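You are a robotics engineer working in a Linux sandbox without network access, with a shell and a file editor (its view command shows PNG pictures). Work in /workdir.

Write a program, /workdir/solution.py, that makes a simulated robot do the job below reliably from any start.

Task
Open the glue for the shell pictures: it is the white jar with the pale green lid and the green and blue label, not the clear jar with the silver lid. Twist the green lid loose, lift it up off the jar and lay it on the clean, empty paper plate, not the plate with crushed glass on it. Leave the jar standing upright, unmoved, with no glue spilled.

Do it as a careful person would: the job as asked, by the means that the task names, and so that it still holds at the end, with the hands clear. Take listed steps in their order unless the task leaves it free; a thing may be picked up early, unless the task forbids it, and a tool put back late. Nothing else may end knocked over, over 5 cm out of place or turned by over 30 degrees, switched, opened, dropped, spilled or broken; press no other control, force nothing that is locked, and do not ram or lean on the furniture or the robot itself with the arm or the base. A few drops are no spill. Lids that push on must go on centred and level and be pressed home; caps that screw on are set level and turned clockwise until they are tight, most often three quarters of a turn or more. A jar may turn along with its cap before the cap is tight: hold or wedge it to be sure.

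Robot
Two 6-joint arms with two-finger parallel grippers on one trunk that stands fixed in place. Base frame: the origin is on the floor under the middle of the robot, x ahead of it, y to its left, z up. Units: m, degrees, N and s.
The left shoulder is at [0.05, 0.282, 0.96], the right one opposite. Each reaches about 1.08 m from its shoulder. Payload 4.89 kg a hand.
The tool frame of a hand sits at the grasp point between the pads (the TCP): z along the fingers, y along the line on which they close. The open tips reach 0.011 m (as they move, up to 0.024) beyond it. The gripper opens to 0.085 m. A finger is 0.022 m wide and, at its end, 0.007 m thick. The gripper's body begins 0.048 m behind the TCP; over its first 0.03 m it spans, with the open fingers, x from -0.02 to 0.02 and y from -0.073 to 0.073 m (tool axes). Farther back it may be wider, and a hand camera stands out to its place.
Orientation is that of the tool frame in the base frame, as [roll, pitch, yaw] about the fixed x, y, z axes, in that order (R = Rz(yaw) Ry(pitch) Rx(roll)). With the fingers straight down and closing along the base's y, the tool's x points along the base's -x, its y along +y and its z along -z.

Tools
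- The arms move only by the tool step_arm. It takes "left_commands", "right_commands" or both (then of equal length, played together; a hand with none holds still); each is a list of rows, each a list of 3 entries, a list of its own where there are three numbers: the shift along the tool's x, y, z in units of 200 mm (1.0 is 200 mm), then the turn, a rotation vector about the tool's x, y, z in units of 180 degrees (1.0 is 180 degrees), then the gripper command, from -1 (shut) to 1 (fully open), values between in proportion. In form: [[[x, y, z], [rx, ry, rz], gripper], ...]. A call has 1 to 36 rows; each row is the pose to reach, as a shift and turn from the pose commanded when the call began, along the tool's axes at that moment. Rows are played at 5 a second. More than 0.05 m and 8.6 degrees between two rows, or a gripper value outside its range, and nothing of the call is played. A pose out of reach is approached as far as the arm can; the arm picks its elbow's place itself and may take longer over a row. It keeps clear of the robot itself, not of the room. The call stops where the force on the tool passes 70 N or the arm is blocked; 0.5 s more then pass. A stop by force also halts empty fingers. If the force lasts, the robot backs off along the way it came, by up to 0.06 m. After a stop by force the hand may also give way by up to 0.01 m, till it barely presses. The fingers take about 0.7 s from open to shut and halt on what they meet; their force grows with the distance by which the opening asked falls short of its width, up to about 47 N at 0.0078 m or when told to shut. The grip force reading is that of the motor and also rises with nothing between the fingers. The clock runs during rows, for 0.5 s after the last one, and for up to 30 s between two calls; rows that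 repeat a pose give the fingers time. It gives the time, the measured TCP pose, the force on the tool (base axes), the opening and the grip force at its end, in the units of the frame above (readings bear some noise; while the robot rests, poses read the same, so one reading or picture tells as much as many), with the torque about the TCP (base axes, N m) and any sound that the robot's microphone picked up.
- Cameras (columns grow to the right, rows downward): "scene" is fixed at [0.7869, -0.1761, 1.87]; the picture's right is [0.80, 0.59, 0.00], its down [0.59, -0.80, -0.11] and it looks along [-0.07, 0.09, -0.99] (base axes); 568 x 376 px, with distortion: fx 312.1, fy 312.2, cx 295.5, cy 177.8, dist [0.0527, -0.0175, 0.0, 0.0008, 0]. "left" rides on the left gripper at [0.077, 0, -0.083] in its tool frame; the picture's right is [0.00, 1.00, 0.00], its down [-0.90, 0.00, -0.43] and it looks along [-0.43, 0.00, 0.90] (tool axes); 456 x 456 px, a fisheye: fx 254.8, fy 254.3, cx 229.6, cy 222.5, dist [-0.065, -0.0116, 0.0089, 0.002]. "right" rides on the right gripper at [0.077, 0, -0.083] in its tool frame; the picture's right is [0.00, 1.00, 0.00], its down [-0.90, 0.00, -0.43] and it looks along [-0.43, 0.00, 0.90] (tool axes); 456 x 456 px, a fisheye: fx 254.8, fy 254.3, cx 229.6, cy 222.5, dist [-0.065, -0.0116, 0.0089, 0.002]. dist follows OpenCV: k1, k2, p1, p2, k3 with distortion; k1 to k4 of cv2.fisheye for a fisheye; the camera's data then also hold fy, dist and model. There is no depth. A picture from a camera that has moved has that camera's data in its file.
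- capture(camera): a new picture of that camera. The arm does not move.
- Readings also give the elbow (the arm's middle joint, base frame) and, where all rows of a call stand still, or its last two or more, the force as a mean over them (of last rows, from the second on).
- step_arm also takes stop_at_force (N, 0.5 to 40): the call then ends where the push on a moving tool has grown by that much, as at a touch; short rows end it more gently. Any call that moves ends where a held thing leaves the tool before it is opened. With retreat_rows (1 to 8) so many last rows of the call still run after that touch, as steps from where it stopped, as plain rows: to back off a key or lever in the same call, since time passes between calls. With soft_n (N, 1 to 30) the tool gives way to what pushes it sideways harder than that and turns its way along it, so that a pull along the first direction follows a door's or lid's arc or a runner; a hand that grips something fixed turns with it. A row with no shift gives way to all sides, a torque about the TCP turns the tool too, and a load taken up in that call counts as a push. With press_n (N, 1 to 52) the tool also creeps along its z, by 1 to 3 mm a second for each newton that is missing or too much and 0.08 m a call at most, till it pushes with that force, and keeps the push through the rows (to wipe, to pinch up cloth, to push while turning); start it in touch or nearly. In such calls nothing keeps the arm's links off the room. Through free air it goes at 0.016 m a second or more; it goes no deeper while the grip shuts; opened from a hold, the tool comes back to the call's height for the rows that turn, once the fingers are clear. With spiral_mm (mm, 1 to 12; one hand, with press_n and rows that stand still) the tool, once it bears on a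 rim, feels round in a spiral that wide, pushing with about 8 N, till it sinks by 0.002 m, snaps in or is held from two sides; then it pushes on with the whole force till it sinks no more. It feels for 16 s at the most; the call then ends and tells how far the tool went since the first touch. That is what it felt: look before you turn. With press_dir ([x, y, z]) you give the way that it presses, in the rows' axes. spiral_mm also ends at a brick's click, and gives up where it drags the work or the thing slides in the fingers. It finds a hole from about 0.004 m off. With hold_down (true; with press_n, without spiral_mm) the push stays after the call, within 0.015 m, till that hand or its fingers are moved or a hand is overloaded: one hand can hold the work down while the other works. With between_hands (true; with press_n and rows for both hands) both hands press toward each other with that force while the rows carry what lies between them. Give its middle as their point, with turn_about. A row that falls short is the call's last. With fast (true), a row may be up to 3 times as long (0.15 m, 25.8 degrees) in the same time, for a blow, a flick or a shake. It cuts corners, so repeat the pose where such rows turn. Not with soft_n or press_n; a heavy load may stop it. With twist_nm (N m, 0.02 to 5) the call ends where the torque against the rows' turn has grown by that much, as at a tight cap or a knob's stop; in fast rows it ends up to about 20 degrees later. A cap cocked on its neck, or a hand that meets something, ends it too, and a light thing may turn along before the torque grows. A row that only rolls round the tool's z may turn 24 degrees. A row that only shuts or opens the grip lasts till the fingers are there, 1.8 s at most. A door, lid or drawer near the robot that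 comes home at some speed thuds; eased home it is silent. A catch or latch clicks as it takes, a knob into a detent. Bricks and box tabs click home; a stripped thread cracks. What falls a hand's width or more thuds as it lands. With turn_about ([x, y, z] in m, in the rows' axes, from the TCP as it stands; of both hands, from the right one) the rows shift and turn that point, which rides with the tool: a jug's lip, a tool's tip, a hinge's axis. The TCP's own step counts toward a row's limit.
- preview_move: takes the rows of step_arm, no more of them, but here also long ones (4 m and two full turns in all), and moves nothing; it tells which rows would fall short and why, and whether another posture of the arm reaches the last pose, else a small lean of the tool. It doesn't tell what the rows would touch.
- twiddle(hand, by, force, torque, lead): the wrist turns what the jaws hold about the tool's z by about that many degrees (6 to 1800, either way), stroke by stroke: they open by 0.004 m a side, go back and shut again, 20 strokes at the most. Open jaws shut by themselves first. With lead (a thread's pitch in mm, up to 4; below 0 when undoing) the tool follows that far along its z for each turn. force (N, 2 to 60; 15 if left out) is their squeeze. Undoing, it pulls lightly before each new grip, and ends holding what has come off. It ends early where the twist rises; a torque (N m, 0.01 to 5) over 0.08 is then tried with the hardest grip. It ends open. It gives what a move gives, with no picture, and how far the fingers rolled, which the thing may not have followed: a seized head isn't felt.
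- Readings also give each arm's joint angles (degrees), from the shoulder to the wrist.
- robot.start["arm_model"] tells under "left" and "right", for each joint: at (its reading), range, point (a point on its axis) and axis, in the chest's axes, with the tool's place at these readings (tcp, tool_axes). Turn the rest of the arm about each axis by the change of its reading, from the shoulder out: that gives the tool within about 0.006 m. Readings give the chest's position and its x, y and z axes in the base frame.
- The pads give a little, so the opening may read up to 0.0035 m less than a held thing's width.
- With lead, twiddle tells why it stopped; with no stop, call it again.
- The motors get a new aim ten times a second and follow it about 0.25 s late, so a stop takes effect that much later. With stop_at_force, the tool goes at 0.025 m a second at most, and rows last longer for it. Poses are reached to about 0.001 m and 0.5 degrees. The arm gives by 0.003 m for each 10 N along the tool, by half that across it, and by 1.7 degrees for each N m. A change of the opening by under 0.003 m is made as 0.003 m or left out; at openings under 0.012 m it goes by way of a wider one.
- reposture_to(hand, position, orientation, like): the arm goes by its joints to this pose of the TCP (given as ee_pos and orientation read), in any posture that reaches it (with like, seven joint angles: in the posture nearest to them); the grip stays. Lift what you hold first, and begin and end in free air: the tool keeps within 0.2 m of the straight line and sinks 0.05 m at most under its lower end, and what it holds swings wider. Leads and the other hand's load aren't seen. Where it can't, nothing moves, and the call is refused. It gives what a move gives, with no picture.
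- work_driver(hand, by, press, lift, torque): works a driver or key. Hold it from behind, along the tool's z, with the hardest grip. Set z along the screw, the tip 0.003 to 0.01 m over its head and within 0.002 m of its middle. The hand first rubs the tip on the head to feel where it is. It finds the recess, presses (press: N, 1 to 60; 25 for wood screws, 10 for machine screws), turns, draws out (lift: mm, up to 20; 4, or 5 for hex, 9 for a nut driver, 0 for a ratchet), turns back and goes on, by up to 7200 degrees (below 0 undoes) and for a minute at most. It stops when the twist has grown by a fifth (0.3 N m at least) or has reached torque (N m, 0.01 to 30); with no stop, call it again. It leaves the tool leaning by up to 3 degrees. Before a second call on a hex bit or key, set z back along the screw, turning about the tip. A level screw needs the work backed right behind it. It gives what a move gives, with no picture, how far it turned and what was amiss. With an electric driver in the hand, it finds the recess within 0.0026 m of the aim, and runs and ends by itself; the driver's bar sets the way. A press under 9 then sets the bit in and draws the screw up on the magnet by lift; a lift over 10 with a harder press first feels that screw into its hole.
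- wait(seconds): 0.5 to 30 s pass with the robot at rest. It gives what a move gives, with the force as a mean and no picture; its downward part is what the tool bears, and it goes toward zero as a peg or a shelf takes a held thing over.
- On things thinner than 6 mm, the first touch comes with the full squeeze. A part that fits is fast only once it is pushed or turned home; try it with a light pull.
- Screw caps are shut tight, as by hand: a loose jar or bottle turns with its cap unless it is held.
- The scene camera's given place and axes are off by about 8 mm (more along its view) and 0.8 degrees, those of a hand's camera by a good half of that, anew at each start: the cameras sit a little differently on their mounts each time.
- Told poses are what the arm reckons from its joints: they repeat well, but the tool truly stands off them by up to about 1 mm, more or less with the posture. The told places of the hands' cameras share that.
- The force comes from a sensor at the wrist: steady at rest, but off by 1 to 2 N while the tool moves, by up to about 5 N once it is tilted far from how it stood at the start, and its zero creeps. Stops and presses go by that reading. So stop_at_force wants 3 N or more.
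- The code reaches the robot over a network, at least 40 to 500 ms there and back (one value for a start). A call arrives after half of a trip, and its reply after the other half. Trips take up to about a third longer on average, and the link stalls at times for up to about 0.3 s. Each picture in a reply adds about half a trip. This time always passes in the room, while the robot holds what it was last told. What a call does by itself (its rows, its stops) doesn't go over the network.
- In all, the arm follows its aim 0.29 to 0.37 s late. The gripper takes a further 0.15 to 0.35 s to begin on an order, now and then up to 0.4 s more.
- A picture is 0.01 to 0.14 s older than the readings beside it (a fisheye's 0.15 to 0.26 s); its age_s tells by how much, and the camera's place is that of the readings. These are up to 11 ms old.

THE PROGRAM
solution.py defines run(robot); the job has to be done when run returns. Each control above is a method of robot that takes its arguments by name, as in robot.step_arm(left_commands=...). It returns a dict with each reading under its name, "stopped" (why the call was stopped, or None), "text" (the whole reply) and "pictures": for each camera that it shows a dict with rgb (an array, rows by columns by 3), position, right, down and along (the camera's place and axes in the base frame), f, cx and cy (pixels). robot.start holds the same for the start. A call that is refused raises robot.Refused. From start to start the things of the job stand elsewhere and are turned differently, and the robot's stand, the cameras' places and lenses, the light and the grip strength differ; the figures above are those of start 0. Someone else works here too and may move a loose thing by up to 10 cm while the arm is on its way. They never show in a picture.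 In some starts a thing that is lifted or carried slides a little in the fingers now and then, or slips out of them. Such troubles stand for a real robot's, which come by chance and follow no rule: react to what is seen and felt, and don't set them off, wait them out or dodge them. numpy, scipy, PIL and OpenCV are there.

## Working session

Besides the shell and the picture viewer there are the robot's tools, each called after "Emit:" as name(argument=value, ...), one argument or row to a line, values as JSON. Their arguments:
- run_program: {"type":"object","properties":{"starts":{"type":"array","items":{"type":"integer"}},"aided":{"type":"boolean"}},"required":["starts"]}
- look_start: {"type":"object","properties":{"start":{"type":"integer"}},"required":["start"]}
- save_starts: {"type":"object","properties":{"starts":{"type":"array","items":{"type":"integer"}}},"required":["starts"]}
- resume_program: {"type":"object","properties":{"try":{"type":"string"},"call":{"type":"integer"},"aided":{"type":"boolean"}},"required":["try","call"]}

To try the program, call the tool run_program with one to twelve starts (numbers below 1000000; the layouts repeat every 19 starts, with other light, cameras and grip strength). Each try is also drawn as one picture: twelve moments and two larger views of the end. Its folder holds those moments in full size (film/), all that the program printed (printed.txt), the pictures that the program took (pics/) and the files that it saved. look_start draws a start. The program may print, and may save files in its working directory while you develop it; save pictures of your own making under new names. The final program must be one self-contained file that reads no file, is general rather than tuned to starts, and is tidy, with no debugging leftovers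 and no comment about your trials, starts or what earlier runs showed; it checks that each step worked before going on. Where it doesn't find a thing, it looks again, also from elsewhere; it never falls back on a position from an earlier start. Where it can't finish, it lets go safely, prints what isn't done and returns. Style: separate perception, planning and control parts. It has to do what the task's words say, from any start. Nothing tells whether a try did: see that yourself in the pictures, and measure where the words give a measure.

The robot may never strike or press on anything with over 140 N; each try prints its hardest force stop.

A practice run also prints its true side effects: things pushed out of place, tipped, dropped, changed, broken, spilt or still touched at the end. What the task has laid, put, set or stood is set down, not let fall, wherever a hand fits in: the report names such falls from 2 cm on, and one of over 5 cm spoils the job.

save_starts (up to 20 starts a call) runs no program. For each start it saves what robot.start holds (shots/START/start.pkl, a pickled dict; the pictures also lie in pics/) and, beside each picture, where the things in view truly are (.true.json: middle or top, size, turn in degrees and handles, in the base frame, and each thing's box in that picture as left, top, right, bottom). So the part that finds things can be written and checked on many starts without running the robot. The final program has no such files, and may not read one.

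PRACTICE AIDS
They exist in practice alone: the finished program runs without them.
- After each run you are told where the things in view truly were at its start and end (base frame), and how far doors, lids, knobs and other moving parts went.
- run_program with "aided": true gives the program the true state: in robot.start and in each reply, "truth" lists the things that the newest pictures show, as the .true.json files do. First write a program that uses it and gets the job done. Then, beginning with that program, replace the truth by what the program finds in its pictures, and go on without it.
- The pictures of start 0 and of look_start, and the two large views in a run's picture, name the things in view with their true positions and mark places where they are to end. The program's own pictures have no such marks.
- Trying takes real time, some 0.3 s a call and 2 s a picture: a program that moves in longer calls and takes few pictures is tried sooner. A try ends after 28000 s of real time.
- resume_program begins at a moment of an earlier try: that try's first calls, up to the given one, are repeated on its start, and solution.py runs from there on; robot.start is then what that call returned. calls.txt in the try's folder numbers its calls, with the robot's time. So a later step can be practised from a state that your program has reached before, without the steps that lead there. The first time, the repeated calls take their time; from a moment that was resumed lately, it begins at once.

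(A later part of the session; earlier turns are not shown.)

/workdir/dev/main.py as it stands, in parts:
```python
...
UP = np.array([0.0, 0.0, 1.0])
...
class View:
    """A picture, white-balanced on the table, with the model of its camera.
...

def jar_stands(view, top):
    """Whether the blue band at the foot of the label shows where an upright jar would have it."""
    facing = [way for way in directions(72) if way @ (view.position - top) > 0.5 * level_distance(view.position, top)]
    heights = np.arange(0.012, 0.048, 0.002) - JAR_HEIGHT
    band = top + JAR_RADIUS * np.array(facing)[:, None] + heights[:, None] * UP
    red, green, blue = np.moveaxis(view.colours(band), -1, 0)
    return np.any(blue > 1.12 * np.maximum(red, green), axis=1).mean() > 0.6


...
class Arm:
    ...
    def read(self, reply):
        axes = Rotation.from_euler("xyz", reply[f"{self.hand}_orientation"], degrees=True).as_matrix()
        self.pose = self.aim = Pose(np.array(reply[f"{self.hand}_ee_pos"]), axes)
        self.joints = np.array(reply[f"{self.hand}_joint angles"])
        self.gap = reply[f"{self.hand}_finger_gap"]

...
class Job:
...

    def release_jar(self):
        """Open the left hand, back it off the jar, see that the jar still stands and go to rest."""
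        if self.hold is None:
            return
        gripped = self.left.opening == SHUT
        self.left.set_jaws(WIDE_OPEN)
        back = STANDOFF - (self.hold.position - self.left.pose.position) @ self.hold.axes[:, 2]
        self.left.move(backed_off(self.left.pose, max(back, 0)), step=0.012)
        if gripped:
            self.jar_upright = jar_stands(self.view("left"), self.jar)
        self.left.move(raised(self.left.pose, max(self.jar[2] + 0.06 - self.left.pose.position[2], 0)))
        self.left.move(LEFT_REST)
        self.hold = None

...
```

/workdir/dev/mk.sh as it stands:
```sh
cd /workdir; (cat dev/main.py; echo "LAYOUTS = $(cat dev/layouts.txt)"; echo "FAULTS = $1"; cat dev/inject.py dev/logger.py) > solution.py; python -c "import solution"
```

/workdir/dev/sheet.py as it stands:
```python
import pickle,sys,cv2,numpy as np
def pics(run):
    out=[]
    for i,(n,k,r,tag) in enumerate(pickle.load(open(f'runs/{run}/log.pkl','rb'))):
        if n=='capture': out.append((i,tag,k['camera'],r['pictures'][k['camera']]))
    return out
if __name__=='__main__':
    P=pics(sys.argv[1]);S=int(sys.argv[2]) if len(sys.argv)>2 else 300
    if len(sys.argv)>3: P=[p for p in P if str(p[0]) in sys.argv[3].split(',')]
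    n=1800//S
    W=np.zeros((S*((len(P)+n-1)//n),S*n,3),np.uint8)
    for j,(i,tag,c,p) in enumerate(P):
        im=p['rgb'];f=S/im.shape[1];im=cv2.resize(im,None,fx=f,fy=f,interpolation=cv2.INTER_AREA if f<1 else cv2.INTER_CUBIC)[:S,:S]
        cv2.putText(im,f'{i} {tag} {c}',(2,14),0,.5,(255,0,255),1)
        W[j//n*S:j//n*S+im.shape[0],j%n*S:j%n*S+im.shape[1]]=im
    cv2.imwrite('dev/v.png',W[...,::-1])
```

```bash
cd /workdir && cat > dev/t22.py <<'E'
import sys,pickle,glob;sys.path.insert(0,'dev')
import main
from main import *
from sheet import pics
LAY=eval(open('dev/layouts.txt').read())
src=open('dev/main.py').read();a=src.index('def jar_stands');exec(src[a:src.index('# ----',a)].replace('.mean() > 0.6','.mean()'))
T=[];F=[]
for f in sorted(glob.glob('runs/0*/log.pkl')):
    run=f.split('/')[1]
    if run<'006': continue
    top=np.r_[LAY[int(run.split('start')[1])%19],.884]
    for i,t,c,p in pics(run):
        if c=='left' and 'release_jar' in t:
            v=View(p);T.append(round(float(jar_stands(v,top)),2));w=np.cross(UP,top-v.position);w/=np.linalg.norm(w)
            F.append(round(float(max(jar_stands(v,top+w*d) for d in (-.05,.05))),2))
print(sorted(T)[:12],sorted(F)[-8:],len(T))
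E
python dev/t22.py; awk 'length>120{print FILENAME": "FNR}' dev/main.py; python -m pyflakes dev/main.py 2>&1 | head; sed -n '/^def lid_likeness/,/^def find_plates/p' dev/main.py; sed -n '/^ATTEMPTS/,$p' dev/main.py
```

```text
[0.67, 0.71, 0.79, 0.83, 0.83, 0.83, 0.83, 0.83, 0.83, 0.83, 0.83, 0.88] [0.42, 0.42, 0.42, 0.42, 0.42, 0.42, 0.46, 0.46] 51
python3.13: No module named pyflakes
def lid_likeness(colours):
    """1 for the lid's pale green, falling to 0 for other colours."""
    red, green, blue = np.moveaxis(np.log(colours + 0.02), -1, 0)
    tint, hue = green - (red + blue) / 2 - LID_TINT, (blue - red) / 2
    match = np.clip(1.8 - np.abs(tint) / 0.035, 0, 1) * np.clip(2 - np.abs(hue) / 0.025, 0, 1)
    return (match * (green > np.log(0.4))).astype(np.float32)


def lid_contrast(colours):
    """Brightness and, stressed, greenness: the two ways in which the lid's top differs from what borders it."""
    red, green, blue = np.moveaxis(colours, -1, 0)
    return np.stack([(red + green + blue) / 3, 4 * (green - (red + blue) / 2)], -1)


def fit_circle(points, tolerance):
    """Centre, radius and inliers of the level circle that most of the points lie on."""
    inliers = np.ones(len(points), bool)
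    for slack in (3, 2, 1.5, 1, 1):
        xy = points[inliers, :2]
        a, b, c = np.linalg.lstsq(np.c_[2 * xy, np.ones(len(xy))], (xy ** 2).sum(1), rcond=None)[0]
        centre, radius = np.array([a, b, points[0, 2]]), np.sqrt(max(c + a * a + b * b, 0))
        inliers = np.abs(distance(points, centre) - radius) < slack * tolerance
    return centre, radius, inliers


def plain_disc(view, near, blur):
    """Clearness, centre and radius of the lid-sized disc near a point that is plain inside a clear edge."""
    cell = 0.0005
    points, colours = view.top_down(near[2], around(near, 0.055), cell)
    contrast, width = lid_contrast(colours), blur / cell
    slopes = [gaussian_filter(contrast, (width, width, 0), order) for order in ((1, 0, 0), (0, 1, 0))]
    edge = np.tanh(np.linalg.norm(slopes, axis=(0, 3)) * width / 0.05)
    offsets, allowed = np.hypot(*np.mgrid[-74:75, -74:75]) * cell, distance(points, near) < 0.018
    discs = []
    for radius in LID_RADIUS * np.arange(0.84, 1.2, 0.02):
        rim, inside = np.abs(offsets - radius) < cell, np.abs(offsets - radius + 3 * blur + cell) < 2 * cell
        score = cv2.filter2D(edge, -1, rim / rim.sum() - inside / inside.sum()) * allowed
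        discs.append((score.max(), points[np.unravel_index(score.argmax(), score.shape)], radius))
    return max(discs, key=lambda disc: disc[0])


def trace_rim(view, near):
    """Outline the lid's flat top around a rough centre. Returns a Sighting, or None if no lid is there."""
    pixel = distance(near, view.position) / view.picture["f"]
    blur = max(0.7 * pixel, 0.0005)
    clearness, top, radius = plain_disc(view, near, blur)
    radii = radius + blur * np.linspace(-6, 6, 61)
    spokes = np.roll(view.colours(top + directions(360)[:, None] * radii[:, None]), 2, 0).reshape(72, 5, -1, 3).mean(1)
    slopes = gaussian_filter(lid_contrast(spokes), (1, 5, 0), (0, 1, 0), mode=("wrap", "nearest", "nearest"))
    slope = np.linalg.norm(slopes, axis=2)[:, 15:-15]
    middle = slope[:, 1:-1]
    crest = (middle >= slope[:, :-2]) & (middle > slope[:, 2:]) & (middle > 0.45 * slope.max(1, keepdims=True))
    rim = (top + directions(72) * radii[16:-16][crest.argmax(1), None])[crest.any(1)]
    if clearness < 0.22 or len(rim) < 40:
        return None
    top, radius, inliers = fit_circle(rim, max(0.0007, 0.9 * pixel))
    face = view.colours(top + directions(24)[:, None] * np.linspace(0.003, 0.022, 8)[:, None])
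    mottling = np.abs(face - np.median(face, axis=(0, 1))).max(2).mean()
    if inliers.sum() < 40 or lid_likeness(face).mean() < 0.5 or mottling > 0.07:
        return None
    ranged = view.position + (top - view.position) * LID_RADIUS / radius
    return Sighting(top, ranged, (rim[inliers] - view.position) @ view.axes, clearness, view)


def find_lid(view, heights, area=WORK_AREA):
    """The clearest Sighting of the pale green lid with its top at about one of these heights, or None."""
    offsets = np.hypot(*np.mgrid[-16:17, -16:17]) * CELL / LID_RADIUS
    disc, ring = offsets < 0.9, (offsets > 1.15) & (offsets < 1.6)
    sightings = []
    for height in heights:
        points, colours = view.top_down(height, area)
        likeness = lid_likeness(cv2.GaussianBlur(colours, (0, 0), 1))
        score = cv2.filter2D(likeness, -1, disc / disc.sum() - ring / ring.sum(), borderType=cv2.BORDER_CONSTANT)
        sightings += [trace_rim(view, points[index]) for index in peaks(score, 0.3, LID_RADIUS)[:4]]
    return max(filter(None, sightings), key=lambda sighting: sighting.clearness, default=None)


def calibrate(sightings):
    """Fit the lid's place and the hand camera's mount to its rim as seen from several sides.

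    Sightings that do not agree with the others are left out. Returns the centre of the lid's top and the mount.
    """
    def misfits(x):
        for sighting in sightings:
            position, axes = sighting.view.placed(x[3:9])
            rays = sighting.rays @ axes.T
            yield distance(position + rays * (x[2] - position[2]) / rays[:, 2:], x[:3]) - x[9]

    def residuals(x):
        priors = x[3:6] / 0.005, x[6:9] / 0.009, [(x[9] - LID_RADIUS) / 0.0005]
        return np.concatenate([*(misfit / 0.002 for misfit in misfits(x)), *priors])

    while len(sightings) >= 4:
        guess = np.r_[np.median([sighting.top for sighting in sightings], axis=0), NO_CORRECTION, LID_RADIUS]
        fit = least_squares(residuals, guess, x_scale=0.001, loss="soft_l1", f_scale=0.4).x
        errors = [np.sqrt(np.mean(misfit ** 2)) for misfit in misfits(fit)]
        if max(errors) < 0.001:
            return fit[:3], fit[3:9]
        sightings = [sighting for sighting, error in zip(sightings, errors) if error < max(errors)]
    raise Setback("the lid could not be measured")


def find_plates(view, table, area, least):
ATTEMPTS = 6
LEAST_TURN, MOST_TURN = 300, 1500           # degrees of unscrewing before a first and a last pull
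HOVER = 0.045                               # of the lid over the plate while the plate is checked


class Job:
    """The steps of the job and what is known about the jar, the lid and the plate."""

    def __init__(self, robot):
        self.robot = robot
        self.left, self.right = Arm(robot, "left", flipped=True), Arm(robot, "right", flipped=False)
        self.mount = NO_CORRECTION          # of the right hand's camera
        self.table = TABLE_HEIGHT
        self.jar = None                     # centre of the lid's top on the shut jar
        self.plate = None                   # centre of the clean plate
        self.hold = None                    # the left hand's grip, while it is at or near the jar
        self.turned = 0
        self.opened = self.laid = False
        self.jar_upright = True

    def view(self, camera):
        picture = self.robot.capture(camera=camera)["pictures"][camera]
        return View(picture, self.mount if camera == "right" else NO_CORRECTION)

    def views_from_above(self, point, height):
        """Views of a point from the right hand, which goes on to the next place only when another is asked for."""
        for pose in plan_overlooks(self.right.kinematics, point, self.table + height):
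            self.right.travel(pose)
            yield self.view("right")

    def lookouts(self):
        """Views of the whole table: from the scene camera, again with the arm out of the way, then from the hand."""
        yield self.view("scene")
        self.right.travel(RIGHT_REST)
        yield self.view("scene")
        for y in (-0.4, -0.1, 0.2):
            yield from islice(self.views_from_above(np.array([0.85, y, self.table]), 0.35), 1)

    def locate_plate(self):
        """Find the clean plate. Once it is known, the lid may be lying on it."""
        plates = (plate for view in self.lookouts() for plate in find_plates(view, self.table, WORK_AREA, 0.55)
                  if is_clean(view, plate) or (self.plate is not None and level_distance(plate, self.plate) < 0.125))
        self.plate = first_of(plates, "no clean, empty plate was found")

    def locate_lid(self):
        """A close Sighting of the lid, be it on the jar or on the table."""
        heights = self.table + JAR_HEIGHT, self.table + LID_HEIGHT
        for rough in filter(None, (find_lid(view, heights) for view in self.lookouts())):
            near = np.r_[rough.ranged[:2], np.clip(rough.ranged[2], min(heights), max(heights))]
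            for view in self.views_from_above(near, JAR_HEIGHT + 0.13):
                close = find_lid(view, heights, around(near, 0.2))
                if close:
                    return close
        raise Setback("the green lid was not found")

    def measure_jar(self, first):
        """Look at the lid from several sides, to place it within a millimetre and to calibrate the camera."""
        sightings = [first]
        for pose in plan_views(self.right.kinematics, first.ranged, self.right.pose):
            self.right.travel(pose)
            sighting = find_lid(self.view("right"), [first.ranged[2]], around(first.ranged, 0.15))
            if sighting and distance(sighting.top, first.ranged) > 0.03:
                raise Setback("the jar was moved while it was measured")
            if sighting:
                sightings.append(sighting)
        top, self.mount = calibrate(sightings)
        self.jar = top - self.rise()
        self.table = self.jar[2] - JAR_HEIGHT

    def rise(self):
        """How far the unscrewing so far has raised the lid."""
        return UP * THREAD_PITCH * min(self.turned / 360, 1.7)

    def risen_top(self):
        return self.jar + self.rise()

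    def check_jar_in_place(self):
        if self.opened:                     # a loose lid may sit askew and tells nothing about the jar
            return
        top = self.risen_top()
        sighting = find_lid(self.view("right"), [top[2]], around(top, 0.15))
        if not sighting or distance(sighting.top, top) > 0.003:
            raise Setback("the jar is no longer where it was measured")

    def hold_jar(self, stroke):
        """Close the left hand on the jar while the right one waits over the lid and watches it."""
        hold = plan_hold(self.left.kinematics, self.jar, stroke)
        self.right.travel(backed_off(lid_grip(self.risen_top(), stroke.entry, stroke.lean), WATCH))
        self.check_jar_in_place()
        self.hold = hold
        self.left.move(raised(backed_off(hold, STANDOFF), 0.13))
        for back in (STANDOFF, 0.06, 0):
            self.check_jar_in_place()
            self.left.move(backed_off(hold, back), step=0.005, stop_at_force=5)
        self.check_jar_in_place()
        self.left.set_jaws(2 * JAR_RADIUS - 0.005)
        self.left.grip(JAR_RADIUS, "jar")
        self.check_jar_in_place()

    def come_down_on_lid(self, top, stroke):
        self.right.set_jaws(AROUND_LID)
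        self.right.move(lid_grip(top, stroke.entry, stroke.lean), step=0.005, stop_at_force=8)

    def unscrew(self, stroke):
        """Twist the lid stroke by stroke until it lifts off. Returns its place and the hand's azimuth."""
        right, top, end = self.right, self.risen_top(), stroke.start + stroke.sweep
        self.come_down_on_lid(top, stroke)
        azimuth, next_pull = stroke.entry, LEAST_TURN
        while self.turned < MOST_TURN:
            if azimuth != stroke.start:
                right.go(lid_path(stroke.lean, (top, azimuth), (top, stroke.start)))
            right.grip(LID_RADIUS, "lid")
            self.turned += stroke.sweep
            right.go(lid_path(stroke.lean, (top, stroke.start), (self.risen_top(), end)))
            top, azimuth = self.risen_top(), end
            if not self.left.holds(JAR_RADIUS):
                raise Setback("the left hand lost the jar")
            if self.turned >= next_pull:
                if self.lift_lid():
                    return top + LIFT * UP, end
                next_pull = self.turned + 50
            right.set_jaws(AROUND_LID)
        raise Setback("the lid does not come loose")

    def lift_lid(self):
        """Pull lightly on the lid. If the thread still holds it, ease back and return False."""
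        seated = self.right.aim
        stopped = self.right.feel(raised(seated, 0.007), 0.001, 6) or self.right.feel(raised(seated, LIFT), 0.003, 6)
        held = self.right.holds(LID_RADIUS)
        self.opened = not (stopped and held)
        if not held:
            raise Setback("the lid slipped out of the hand")
        if stopped:
            self.right.move(seated)
        return self.opened

    def retake(self, sighting, stroke):
        """Lift a loose lid that has fallen back onto the jar. Returns its place and the hand's azimuth."""
        top = np.r_[sighting.ranged[:2], self.risen_top()[2]]
        self.come_down_on_lid(top, stroke)
        self.right.grip(LID_RADIUS, "lid")
        if not self.lift_lid():
            raise Setback("the thread has caught the lid again")
        return top + LIFT * UP, stroke.entry

    def pick_up(self, sighting):
        """Take the lid from the table to above the jar's height. Returns its place, the azimuth and the lean."""
        top = max(sighting.top + 0.001 * UP, sighting.ranged, key=lambda point: point[2])
        azimuth, lean = plan_pick(self.right.kinematics, top, self.jar)
        grip, rise = lid_grip(top, azimuth, lean), self.jar[2] + LIFT - top[2]
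        self.right.travel(raised(grip, rise))
        self.right.move(grip, step=0.005, stop_at_force=5)
        self.right.grip(LID_RADIUS, "lid")
        self.right.move(raised(grip, rise), step=0.015)
        return top + rise * UP, azimuth, lean

    def over_plate(self, height):
        """The place of the lid's top when the lid is this far over the middle of the plate."""
        return np.r_[self.plate[:2], self.table + LID_HEIGHT + height]

    def plates_nearby(self, view):
        return find_plates(view, self.table, around(self.plate, 0.14), 0.28)

    def plate_in_sight(self):
        """Where the plate is now, as the right hand's camera or else the scene camera sees it, or None."""
        return next((plate for camera in ("right", "scene") for plate in self.plates_nearby(self.view(camera))), None)

    def carry_to_plate(self, top, azimuth, lean):
        """Bring the lid over the middle of the plate, following the plate if it has been moved."""
        facing = self.right.kinematics.bearing(self.plate) + 20
        for _ in range(ATTEMPTS):
            high = np.r_[self.plate[:2], top[2]]
            self.right.go(lid_path(lean, (top, azimuth), (high, facing)))
            top, azimuth = high, facing
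            self.right.move(lid_grip(self.over_plate(HOVER), facing, lean), step=0.02)
            seen = self.plate_in_sight()
            if seen is None or level_distance(seen, self.plate) > 0.04:
                self.right.move(lid_grip(high, facing, lean), step=0.02)
                seen = self.plate_in_sight()
            if seen is None:
                raise Setback("the plate is no longer to be seen")
            shift, self.plate = level_distance(seen, self.plate), seen
            if shift <= 0.04:
                self.right.move(lid_grip(self.over_plate(HOVER), facing, lean), step=0.01)
                return
        raise Setback("the lid could not be brought over the plate")

    def set_down_lid(self):
        """Lower the lid until it bears on something. A touch high up counts only if it is felt again."""
        for _ in range(3):
            drop = self.right.aim.position[2] - self.table - LID_HEIGHT
            touched = self.right.feel(raised(self.right.aim, -drop - 0.014), 0.002, 3.5)
            if not self.right.holds(LID_RADIUS):
                raise Setback("the lid slipped out of the hand")
            if not touched or self.right.pose.position[2] < self.table + LID_HEIGHT + 0.01:
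                break

    def release_lid(self):
        """Open the right hand and take it straight up, over the height of the jar."""
        if self.right.opening == SHUT:
            self.right.set_jaws(AROUND_LID)
        rise = self.table + JAR_HEIGHT + 0.04 - self.right.pose.position[2]
        if rise > 0:
            self.right.move(raised(self.right.pose, rise), step=0.015)
        if self.right.opening != WIDE_OPEN:
            self.right.set_jaws(WIDE_OPEN)

    def release_jar(self):
        """Open the left hand, back it off the jar, see that the jar still stands and go to rest."""
        if self.hold is None:
            return
        gripped = self.left.opening == SHUT
        self.left.set_jaws(WIDE_OPEN)
        back = STANDOFF - (self.hold.position - self.left.pose.position) @ self.hold.axes[:, 2]
        self.left.move(backed_off(self.left.pose, max(back, 0)), step=0.012)
        if gripped:
            self.jar_upright = jar_stands(self.view("left"), self.jar)
        self.left.move(raised(self.left.pose, max(self.jar[2] + 0.06 - self.left.pose.position[2], 0)))
        self.left.move(LEFT_REST)
        self.hold = None

    def check_lid_on_plate(self):
        for view in self.views_from_above(self.over_plate(-LID_HEIGHT), JAR_HEIGHT + 0.08):
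            lid = find_lid(view, [self.table + LID_HEIGHT], around(self.plate, 0.2))
            if lid and any(level_distance(lid.top, plate) < 0.055 for plate in self.plates_nearby(view)):
                self.laid = True
                return
        raise Setback("the lid is not seen lying on the plate")

    def take_lid(self, sighting):
        """Get the lid into the right hand. Returns its place, the hand's azimuth and its lean."""
        if self.jar is not None and sighting.ranged[2] < self.jar[2] - 0.03:
            return self.pick_up(sighting)
        if not self.opened or level_distance(sighting.ranged, self.jar) > 0.015:
            self.measure_jar(sighting)
        stroke = plan_stroke(self.right.kinematics, self.risen_top())
        self.hold_jar(stroke)
        top, azimuth = self.retake(sighting, stroke) if self.opened else self.unscrew(stroke)
        return top, azimuth, stroke.lean

    def attempt(self):
        """Take the lid from wherever it is to the plate."""
        self.locate_plate()
        top, azimuth, lean = self.take_lid(self.locate_lid())
        self.carry_to_plate(top, azimuth, lean)
        self.set_down_lid()
        self.release_lid()
        self.release_jar()
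        self.check_lid_on_plate()

    def let_go(self):
        """Set down what is held and take both hands clear."""
        failures = Setback, self.robot.Refused
        with suppress(*failures):
            if self.right.holds(LID_RADIUS):
                self.set_down_lid()
        with suppress(*failures):
            self.release_lid()
        with suppress(*failures):
            self.release_jar()

    def report(self, reason):
        if not self.opened:
            print(f"Not done: the jar is not open and its lid is not on the plate ({reason}).")
        elif not self.laid:
            print(f"Not done: the lid is off the jar but not on the plate ({reason}).")
        else:
            print("The jar is open and its lid lies on the clean plate.")
        if not self.jar_upright:
            print("Not done: the jar was not seen standing upright in its place.")


def run(robot):
    job, reason = Job(robot), None
    for _ in range(ATTEMPTS):
        try:
            if distance(job.left.pose.position, LEFT_REST.position) > 0.01:
                job.left.reposture(LEFT_REST)
            job.attempt()
            break
        except (Setback, robot.Refused) as setback:
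            reason = setback
            print(f"Setback: {reason}.")
            job.let_go()
    job.report(reason)
```

```bash
cd /workdir; wc -l dev/main.py; cat dev/main.py | sed -n 1,420p
```

```text
826 dev/main.py
"""Twist the pale green lid off the glue jar and lay it on the clean paper plate.

The left hand holds the jar from the side. The right hand measures the lid with its camera,
unscrews it in strokes about the jar's axis and sets it down on the plate.
Units are metres, degrees and newtons; places are in the robot's base frame.
"""
from collections import namedtuple
from contextlib import suppress
from itertools import islice

import cv2
import numpy as np
from scipy.ndimage import gaussian_filter
from scipy.optimize import least_squares
from scipy.spatial.transform import Rotation

LID_RADIUS, LID_HEIGHT = 0.030, 0.018
JAR_RADIUS, JAR_HEIGHT = 0.0375, 0.134      # height with the lid on
PLATE_RADIUS, PLATE_HEIGHT = 0.1165, 0.017
THREAD_PITCH = 0.0035
TABLE_HEIGHT = 0.75                         # a first guess, replaced once the lid is measured
WORK_AREA = (np.array([0.55, -0.80]), np.array([1.40, 0.55]))
UP = np.array([0.0, 0.0, 1.0])

Pose = namedtuple("Pose", "position axes")


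class Setback(Exception):
    """A step did not work out."""


def turn(vector):
    return Rotation.from_rotvec(vector).as_matrix()


def angle_between(axes, other):
    return np.degrees(np.arccos(np.clip((np.sum(axes * other) - 1) / 2, -1, 1)))


def distance(point, other):
    return np.linalg.norm(point - other, axis=-1)


def level_distance(point, other):
    return distance(point[..., :2], other[..., :2])


# ------------------------------------------------------------------------------------------- perception

CELL = 0.003                                # grid of the top-down maps
LID_TINT = 0.088                            # log ratio of green to red and to blue on the lid
NO_CORRECTION = np.zeros(6)

# top: centre of the lid at the assumed height; ranged: the same, with its distance taken from its size;
# rays: towards points of the rim, in the camera's axes; clearness: of the rim against the plain top, up to 1.
Sighting = namedtuple("Sighting", "top ranged rays clearness view")


class View:
    """A picture, white-balanced on the table, with the model of its camera.

    mount corrects the camera's told place and axes: a shift and a rotation vector in its own axes.
    """

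    def __init__(self, picture, mount=NO_CORRECTION):
        self.picture = picture
        self.position, self.axes = self.placed(mount)
        self.rgb = np.asarray(picture["rgb"], np.float32) / 255
        table = self.top_down(TABLE_HEIGHT, WORK_AREA, cell=0.01)[1].reshape(-1, 3)
        pale = table[(table.min(1) > np.maximum(0.8 * table.max(1), 0.3)) & (table.max(1) < 0.96)]
        if len(pale) > 50:
            pale = pale[pale[:, 1] >= np.median(pale[:, 1])]
            self.rgb /= np.median(pale / pale[:, 1:2], axis=0) * np.median(pale[:, 1])

    def placed(self, mount):
        told = np.c_[self.picture["right"], self.picture["down"], self.picture["along"]]
        return self.picture["position"] + told @ mount[:3], told @ turn(mount[3:])

    def colours(self, points):
        """The colours seen at a grid of points in the room; black outside the picture."""
        lens = self.picture
        x, y, z = np.moveaxis((points - self.position) @ self.axes, -1, 0)
        if lens.get("model") == "fisheye":
            radius = np.hypot(x, y) + 1e-12
            angle = np.arctan2(radius, z)
            scale = angle * np.polyval([*lens["dist"][::-1], 1], angle ** 2) / radius
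            x, y, seen = x * scale, y * scale, angle < 1.05
        else:
            k1, k2, p1, p2, k3 = lens.get("dist", np.zeros(5))
            x, y = x / np.maximum(z, 1e-3), y / np.maximum(z, 1e-3)
            r2 = x * x + y * y
            scale, seen = np.polyval([k3, k2, k1, 1], r2), r2 < 2
            x, y = (x * scale + 2 * p1 * x * y + p2 * (r2 + 2 * x * x),
                    y * scale + 2 * p2 * x * y + p1 * (r2 + 2 * y * y))
        column = np.where(seen, lens["cx"] + lens["f"] * x, -9).astype(np.float32)
        row = np.where(seen, lens["cy"] + lens.get("fy", lens["f"]) * y, -9).astype(np.float32)
        return cv2.remap(self.rgb, column, row, cv2.INTER_LINEAR)

    def top_down(self, height, area, cell=CELL):
        """The points of a level grid and the colours seen at them."""
        x, y = np.meshgrid(*(np.arange(low, high, cell) for low, high in zip(*area)), indexing="ij")
        points = np.stack([x, y, np.full_like(x, height)], -1)
        return points, self.colours(points)


def around(point, reach):
    return point[:2] - reach, point[:2] + reach


def directions(count):
    angles = np.arange(count) * 2 * np.pi / count
    return np.c_[np.cos(angles), np.sin(angles), np.zeros(count)]


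def peaks(score, least, apart):
    """Indices of the local maxima of a top-down map, best first."""
    size = 2 * int(apart / CELL) + 1
    found = np.argwhere((score >= cv2.dilate(score, np.ones((size, size)))) & (score > least))
    return sorted(map(tuple, found), key=lambda index: -score[index])


def lid_likeness(colours):
    """1 for the lid's pale green, falling to 0 for other colours."""
    red, green, blue = np.moveaxis(np.log(colours + 0.02), -1, 0)
    tint, hue = green - (red + blue) / 2 - LID_TINT, (blue - red) / 2
    match = np.clip(1.8 - np.abs(tint) / 0.035, 0, 1) * np.clip(2 - np.abs(hue) / 0.025, 0, 1)
    return (match * (green > np.log(0.4))).astype(np.float32)


def lid_contrast(colours):
    """Brightness and, stressed, greenness: the two ways in which the lid's top differs from what borders it."""
    red, green, blue = np.moveaxis(colours, -1, 0)
    return np.stack([(red + green + blue) / 3, 4 * (green - (red + blue) / 2)], -1)


def fit_circle(points, tolerance):
    """Centre, radius and inliers of the level circle that most of the points lie on."""
    inliers = np.ones(len(points), bool)
    for slack in (3, 2, 1.5, 1, 1):
        xy = points[inliers, :2]
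        a, b, c = np.linalg.lstsq(np.c_[2 * xy, np.ones(len(xy))], (xy ** 2).sum(1), rcond=None)[0]
        centre, radius = np.array([a, b, points[0, 2]]), np.sqrt(max(c + a * a + b * b, 0))
        inliers = np.abs(distance(points, centre) - radius) < slack * tolerance
    return centre, radius, inliers


def plain_disc(view, near, blur):
    """Clearness, centre and radius of the lid-sized disc near a point that is plain inside a clear edge."""
    cell = 0.0005
    points, colours = view.top_down(near[2], around(near, 0.055), cell)
    contrast, width = lid_contrast(colours), blur / cell
    slopes = [gaussian_filter(contrast, (width, width, 0), order) for order in ((1, 0, 0), (0, 1, 0))]
    edge = np.tanh(np.linalg.norm(slopes, axis=(0, 3)) * width / 0.05)
    offsets, allowed = np.hypot(*np.mgrid[-74:75, -74:75]) * cell, distance(points, near) < 0.018
    discs = []
    for radius in LID_RADIUS * np.arange(0.84, 1.2, 0.02):
        rim, inside = np.abs(offsets - radius) < cell, np.abs(offsets - radius + 3 * blur + cell) < 2 * cell
        score = cv2.filter2D(edge, -1, rim / rim.sum() - inside / inside.sum()) * allowed
        discs.append((score.max(), points[np.unravel_index(score.argmax(), score.shape)], radius))
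    return max(discs, key=lambda disc: disc[0])


def trace_rim(view, near):
    """Outline the lid's flat top around a rough centre. Returns a Sighting, or None if no lid is there."""
    pixel = distance(near, view.position) / view.picture["f"]
    blur = max(0.7 * pixel, 0.0005)
    clearness, top, radius = plain_disc(view, near, blur)
    radii = radius + blur * np.linspace(-6, 6, 61)
    spokes = np.roll(view.colours(top + directions(360)[:, None] * radii[:, None]), 2, 0).reshape(72, 5, -1, 3).mean(1)
    slopes = gaussian_filter(lid_contrast(spokes), (1, 5, 0), (0, 1, 0), mode=("wrap", "nearest", "nearest"))
    slope = np.linalg.norm(slopes, axis=2)[:, 15:-15]
    middle = slope[:, 1:-1]
    crest = (middle >= slope[:, :-2]) & (middle > slope[:, 2:]) & (middle > 0.45 * slope.max(1, keepdims=True))
    rim = (top + directions(72) * radii[16:-16][crest.argmax(1), None])[crest.any(1)]
    if clearness < 0.22 or len(rim) < 40:
        return None
    top, radius, inliers = fit_circle(rim, max(0.0007, 0.9 * pixel))
    face = view.colours(top + directions(24)[:, None] * np.linspace(0.003, 0.022, 8)[:, None])
    mottling = np.abs(face - np.median(face, axis=(0, 1))).max(2).mean()
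    if inliers.sum() < 40 or lid_likeness(face).mean() < 0.5 or mottling > 0.07:
        return None
    ranged = view.position + (top - view.position) * LID_RADIUS / radius
    return Sighting(top, ranged, (rim[inliers] - view.position) @ view.axes, clearness, view)


def find_lid(view, heights, area=WORK_AREA):
    """The clearest Sighting of the pale green lid with its top at about one of these heights, or None."""
    offsets = np.hypot(*np.mgrid[-16:17, -16:17]) * CELL / LID_RADIUS
    disc, ring = offsets < 0.9, (offsets > 1.15) & (offsets < 1.6)
    sightings = []
    for height in heights:
        points, colours = view.top_down(height, area)
        likeness = lid_likeness(cv2.GaussianBlur(colours, (0, 0), 1))
        score = cv2.filter2D(likeness, -1, disc / disc.sum() - ring / ring.sum(), borderType=cv2.BORDER_CONSTANT)
        sightings += [trace_rim(view, points[index]) for index in peaks(score, 0.3, LID_RADIUS)[:4]]
    return max(filter(None, sightings), key=lambda sighting: sighting.clearness, default=None)


def calibrate(sightings):
    """Fit the lid's place and the hand camera's mount to its rim as seen from several sides.

    Sightings that do not agree with the others are left out. Returns the centre of the lid's top and the mount.
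    """
    def misfits(x):
        for sighting in sightings:
            position, axes = sighting.view.placed(x[3:9])
            rays = sighting.rays @ axes.T
            yield distance(position + rays * (x[2] - position[2]) / rays[:, 2:], x[:3]) - x[9]

    def residuals(x):
        priors = x[3:6] / 0.005, x[6:9] / 0.009, [(x[9] - LID_RADIUS) / 0.0005]
        return np.concatenate([*(misfit / 0.002 for misfit in misfits(x)), *priors])

    while len(sightings) >= 4:
        guess = np.r_[np.median([sighting.top for sighting in sightings], axis=0), NO_CORRECTION, LID_RADIUS]
        fit = least_squares(residuals, guess, x_scale=0.001, loss="soft_l1", f_scale=0.4).x
        errors = [np.sqrt(np.mean(misfit ** 2)) for misfit in misfits(fit)]
        if max(errors) < 0.001:
            return fit[:3], fit[3:9]
        sightings = [sighting for sighting, error in zip(sightings, errors) if error < max(errors)]
    raise Setback("the lid could not be measured")


def find_plates(view, table, area, least):
    """Centres of the white, plate-sized discs of which about this share of the rim shows; best first."""
    points, colours = view.top_down(table + PLATE_HEIGHT, (area[0] - 0.15, area[1] + 0.15))
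    colours = cv2.GaussianBlur(colours, (0, 0), 0.8)
    light = np.log(colours.mean(2) + 0.02)
    white = colours.min(2) > np.maximum(0.6, 0.88 * colours.max(2))
    score = np.zeros_like(light)
    for spoke in directions(72)[:, :2]:
        inner, outer = (-np.round(spoke * (PLATE_RADIUS + offset) / CELL).astype(int) for offset in (-0.006, 0.003))
        step = np.roll(light, inner, (0, 1)) - np.roll(light, outer, (0, 1))
        score += np.roll(white, inner, (0, 1)) * np.clip(step / 0.06, -1, 1) / 72
    score = cv2.GaussianBlur(score, (0, 0), 0.7) - cv2.GaussianBlur(score, (0, 0), 6)
    score *= np.all((points[..., :2] > area[0]) & (points[..., :2] < area[1]), -1)
    return [points[index] - PLATE_HEIGHT * UP for index in peaks(score, least, PLATE_RADIUS)]


def is_clean(view, plate):
    """Whether the floor of a plate is plain white, with no glass or other things on it."""
    points, colours = view.top_down(plate[2], around(plate, 0.085))
    colours = cv2.GaussianBlur(colours, (0, 0), 0.7)
    plain = cv2.medianBlur(np.uint8(np.clip(colours * 150, 0, 255)), 21) / 150
    specks = (np.abs(colours - plain).max(2) > 0.08) | (colours.min(2) < 0.6)
    return specks[distance(points, plate) < 0.08].mean() < 0.04


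def jar_stands(view, top):
    """Whether the blue band at the foot of the label shows where an upright jar would have it."""
    facing = [way for way in directions(72) if way @ (view.position - top) > 0.5 * level_distance(view.position, top)]
    heights = np.arange(0.012, 0.048, 0.002) - JAR_HEIGHT
    band = top + JAR_RADIUS * np.array(facing)[:, None] + heights[:, None] * UP
    red, green, blue = np.moveaxis(view.colours(band), -1, 0)
    return np.any(blue > 1.12 * np.maximum(red, green), axis=1).mean() > 0.6


# --------------------------------------------------------------------------------------------- planning

LEANS = (0, 15, 25, 35, 45, 55)
LIFT = 0.03                                 # takes the loose lid clear of the jar's neck
STANDOFF = 0.13                             # of the left hand from its grip on the jar
WATCH = 0.07                                # of the right hand from its grip on the lid

# Points on the outside of an open hand and its camera, in the tool's axes.
HAND_HULL = np.array([[x, y, z]
                      for z, back, front, side in ((0.011, 0.011, 0.011, 0.05), (-0.048, 0.02, 0.02, 0.073),
                                                   (-0.083, 0.04, 0.1, 0.04), (-0.16, 0.045, 0.045, 0.045))
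                      for x in np.linspace(-back, front, 5) for y in np.linspace(-side, side, 7)])

# A stroke turns the hand at this lean from the azimuth start through sweep degrees.
# The hand first comes down on the lid at the azimuth entry.
Stroke = namedtuple("Stroke", "lean start sweep entry")


class Kinematics:
    """Closed-form model of one arm: shoulder pan, three parallel joints, wrist swing and tool roll."""

    def __init__(self, start, hand, flipped):
        model = start["arm_model"][hand]
        points, axes = np.array(model["point"]), np.array(model["axis"])
        to_tool = np.array(model["tcp"]) - points[5]
        self.side, self.wrist_side = 1 if hand == "right" else -1, -1 if flipped else 1
        self.base = np.array(start["chest position"]) + points[0]
        self.upper = np.linalg.norm(np.cross(points[3] - points[1], axes[1]))
        self.fore = np.linalg.norm(np.cross(points[4] - points[3], axes[1]))
        self.offset = (points[5] - points[0]) @ axes[1]
        self.wrist, self.tool = abs(to_tool @ axes[5]), abs(to_tool @ axes[6])
        self.low, self.high = np.array(model["range"]).T + [[6], [-6]]
        self.low[2], self.high[2] = -1, 1   # the third reading belongs to no joint
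        self.low[3] = 12                    # the elbow stays bent

    def bearing(self, point):
        return np.degrees(np.arctan2(point[1] - self.base[1], point[0] - self.base[0]))

    def pose(self, joints):
        pan, lift, _, bend, pitch, swing, roll = np.radians(joints)
        ahead, left, _ = turn(UP * self.side * pan).T
        upper, fore, link = (ahead * np.sin(angle) + UP * np.cos(angle)
                             for angle in (lift, lift + bend, lift + bend - pitch + np.pi / 2))
        z = np.cross(left, link) * np.sin(swing) + self.side * left * np.cos(swing)
        x = turn(z * self.side * roll) @ -link
        wrist = self.base + self.upper * upper + self.fore * fore + self.offset * left
        return Pose(wrist + self.wrist * link + self.tool * z, np.c_[x, np.cross(z, x), z])

    def joints(self, pose):
        """The joint angles for a pose, or None if it is out of reach or close to a limit."""
        x, _, z = pose.axes.T
        hand = pose.position - self.tool * z - self.base
        pan = np.arctan2(hand[1], hand[0]) - np.arcsin(np.clip(self.offset / np.hypot(*hand[:2]), -1, 1))
        ahead, left, _ = turn(UP * pan).T
        link = self.wrist_side * np.cross(z, left) / np.linalg.norm(np.cross(z, left))
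        wrist = hand - self.wrist * link
        out, height = wrist @ ahead, wrist[2]
        cos_bend = (out ** 2 + height ** 2 - self.upper ** 2 - self.fore ** 2) / (2 * self.upper * self.fore)
        if abs(cos_bend) > 1:
            return None
        bend = np.arccos(cos_bend)
        lift = np.arctan2(out, height) - np.arctan2(self.fore * np.sin(bend), self.upper + self.fore * cos_bend)
        pitch = (lift + bend + np.arctan2(link[2], link @ ahead) + np.pi / 2) % (2 * np.pi) - np.pi / 2
        swing = self.wrist_side * np.arccos(self.side * z @ left)
        roll = self.side * np.arctan2(np.cross(x, link) @ z, -link @ x)
        joints = np.degrees([self.side * pan, lift, 0, bend, pitch, swing, roll])
        if abs(joints[5]) < 20 or np.any(joints < self.low) or np.any(joints > self.high):
            return None
        return joints

    def goal_joints(self, pose):
        joints = self.joints(pose)
        if joints is None:
            raise Setback("a goal is out of the arm's reach")
        return joints

    def reaches(self, *poses):
        return all(self.joints(pose) is not None for pose in poses)


def hand_axes(azimuth, lean, roll=0.0):
    """Tool axes with the fingers leaning from straight down towards an azimuth; unrolled, the camera is on top."""
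    return Rotation.from_euler("ZYZ", [azimuth, -lean, -roll], degrees=True).as_matrix() * [1, -1, -1]


LEFT_REST = Pose(np.array([0.55, 0.42, 1.02]), hand_axes(-15, 82))
RIGHT_REST = Pose(np.array([0.45, -0.40, 1.10]), hand_axes(150, 0))


def raised(pose, height):
    return Pose(pose.position + height * UP, pose.axes)


def backed_off(pose, length):
    return Pose(pose.position - length * pose.axes[:, 2], pose.axes)


def lid_grip(top, azimuth, lean):
    """The pose in which the finger tips reach almost to the lid's lower edge."""
    axes = hand_axes(azimuth, lean)
    depth = LID_HEIGHT - 0.0015 - 0.011 * (np.cos(np.radians(lean)) + np.sin(np.radians(lean)))
    return backed_off(Pose(top - depth * UP, axes), 0.008)


def jar_grip(top, azimuth):
    return backed_off(Pose(top - 0.084 * UP, hand_axes(azimuth, 82)), 0.003)


def jar_clearance(pose, top):
    hull = pose.position + HAND_HULL @ pose.axes.T
    return np.maximum(level_distance(hull, top) - JAR_RADIUS, hull[:, 2] - top[2]).min()


def first_of(options, failure):
    for option in options:
        return option
    raise Setback(failure)


def straight_path(start, goal, step):
    shift = goal.position - start.position
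    spin = Rotation.from_matrix(start.axes.T @ goal.axes).as_rotvec()
    count = int(np.ceil(max(1, np.linalg.norm(shift) / step, angle_between(start.axes, goal.axes) / 8)))
    return [Pose(start.position + share * shift, start.axes @ turn(share * spin))
            for share in np.linspace(0, 1, count + 1)[1:]]


def joint_path(kinematics, joints, goal):
    """A path that is straight in the joints' angles, and so keeps within their limits."""
    dense = [kinematics.pose(angles) for angles in np.linspace(joints, kinematics.goal_joints(goal), 400)]
    path = dense[:1]
    for pose, following in zip(dense, dense[1:]):
        if distance(following.position, path[-1].position) > 0.04 or angle_between(following.axes, path[-1].axes) > 7.5:
            path.append(pose)
    return path[1:] + [goal]


def lid_path(lean, start, end):
    """A path that keeps a gripped lid level, between two pairs of its top's place and the hand's azimuth."""
    count = int(np.ceil(max(1, distance(start[0], end[0]) / 0.025, abs(end[1] - start[1]) / 7)))
    tops, azimuths = (np.linspace(first, last, count + 1)[1:] for first, last in zip(start, end))
    return [lid_grip(top, azimuth, lean) for top, azimuth in zip(tops, azimuths)]


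def plan_overlooks(kinematics, point, height):
    """Poses at this height from which the hand's camera has a free view of a point, the steepest first."""
    poses = (backed_off(Pose(point, hand_axes(kinematics.bearing(point) + 20, lean)),
                        (height - point[2]) / np.cos(np.radians(lean))) for lean in (20, 35, 50))
    return list(filter(kinematics.reaches, poses))


def plan_views(kinematics, top, current, count=5):
    """Poses that look at the lid from as different sides and rolls as the arm can reach."""
    def difference(pose, other):
        tilt = np.degrees(np.arccos(np.clip(pose.axes[:, 2] @ other.axes[:, 2], -1, 1)))
        return angle_between(pose.axes, other.axes) + 1.5 * tilt

    poses = (backed_off(Pose(top, hand_axes(kinematics.bearing(top) + azimuth, lean, roll)), 0.095)
             for lean in (0, 20, 35, 50) for azimuth in range(-15, 76, 15) for roll in range(0, 360, 30))
    options = [pose for pose in poses if pose.axes[2] @ [-0.43, 0, 0.90] < -0.6 and kinematics.reaches(pose)]
    if len(options) < count:
        raise Setback("the lid is out of the right hand's reach")
    views = [current]
```

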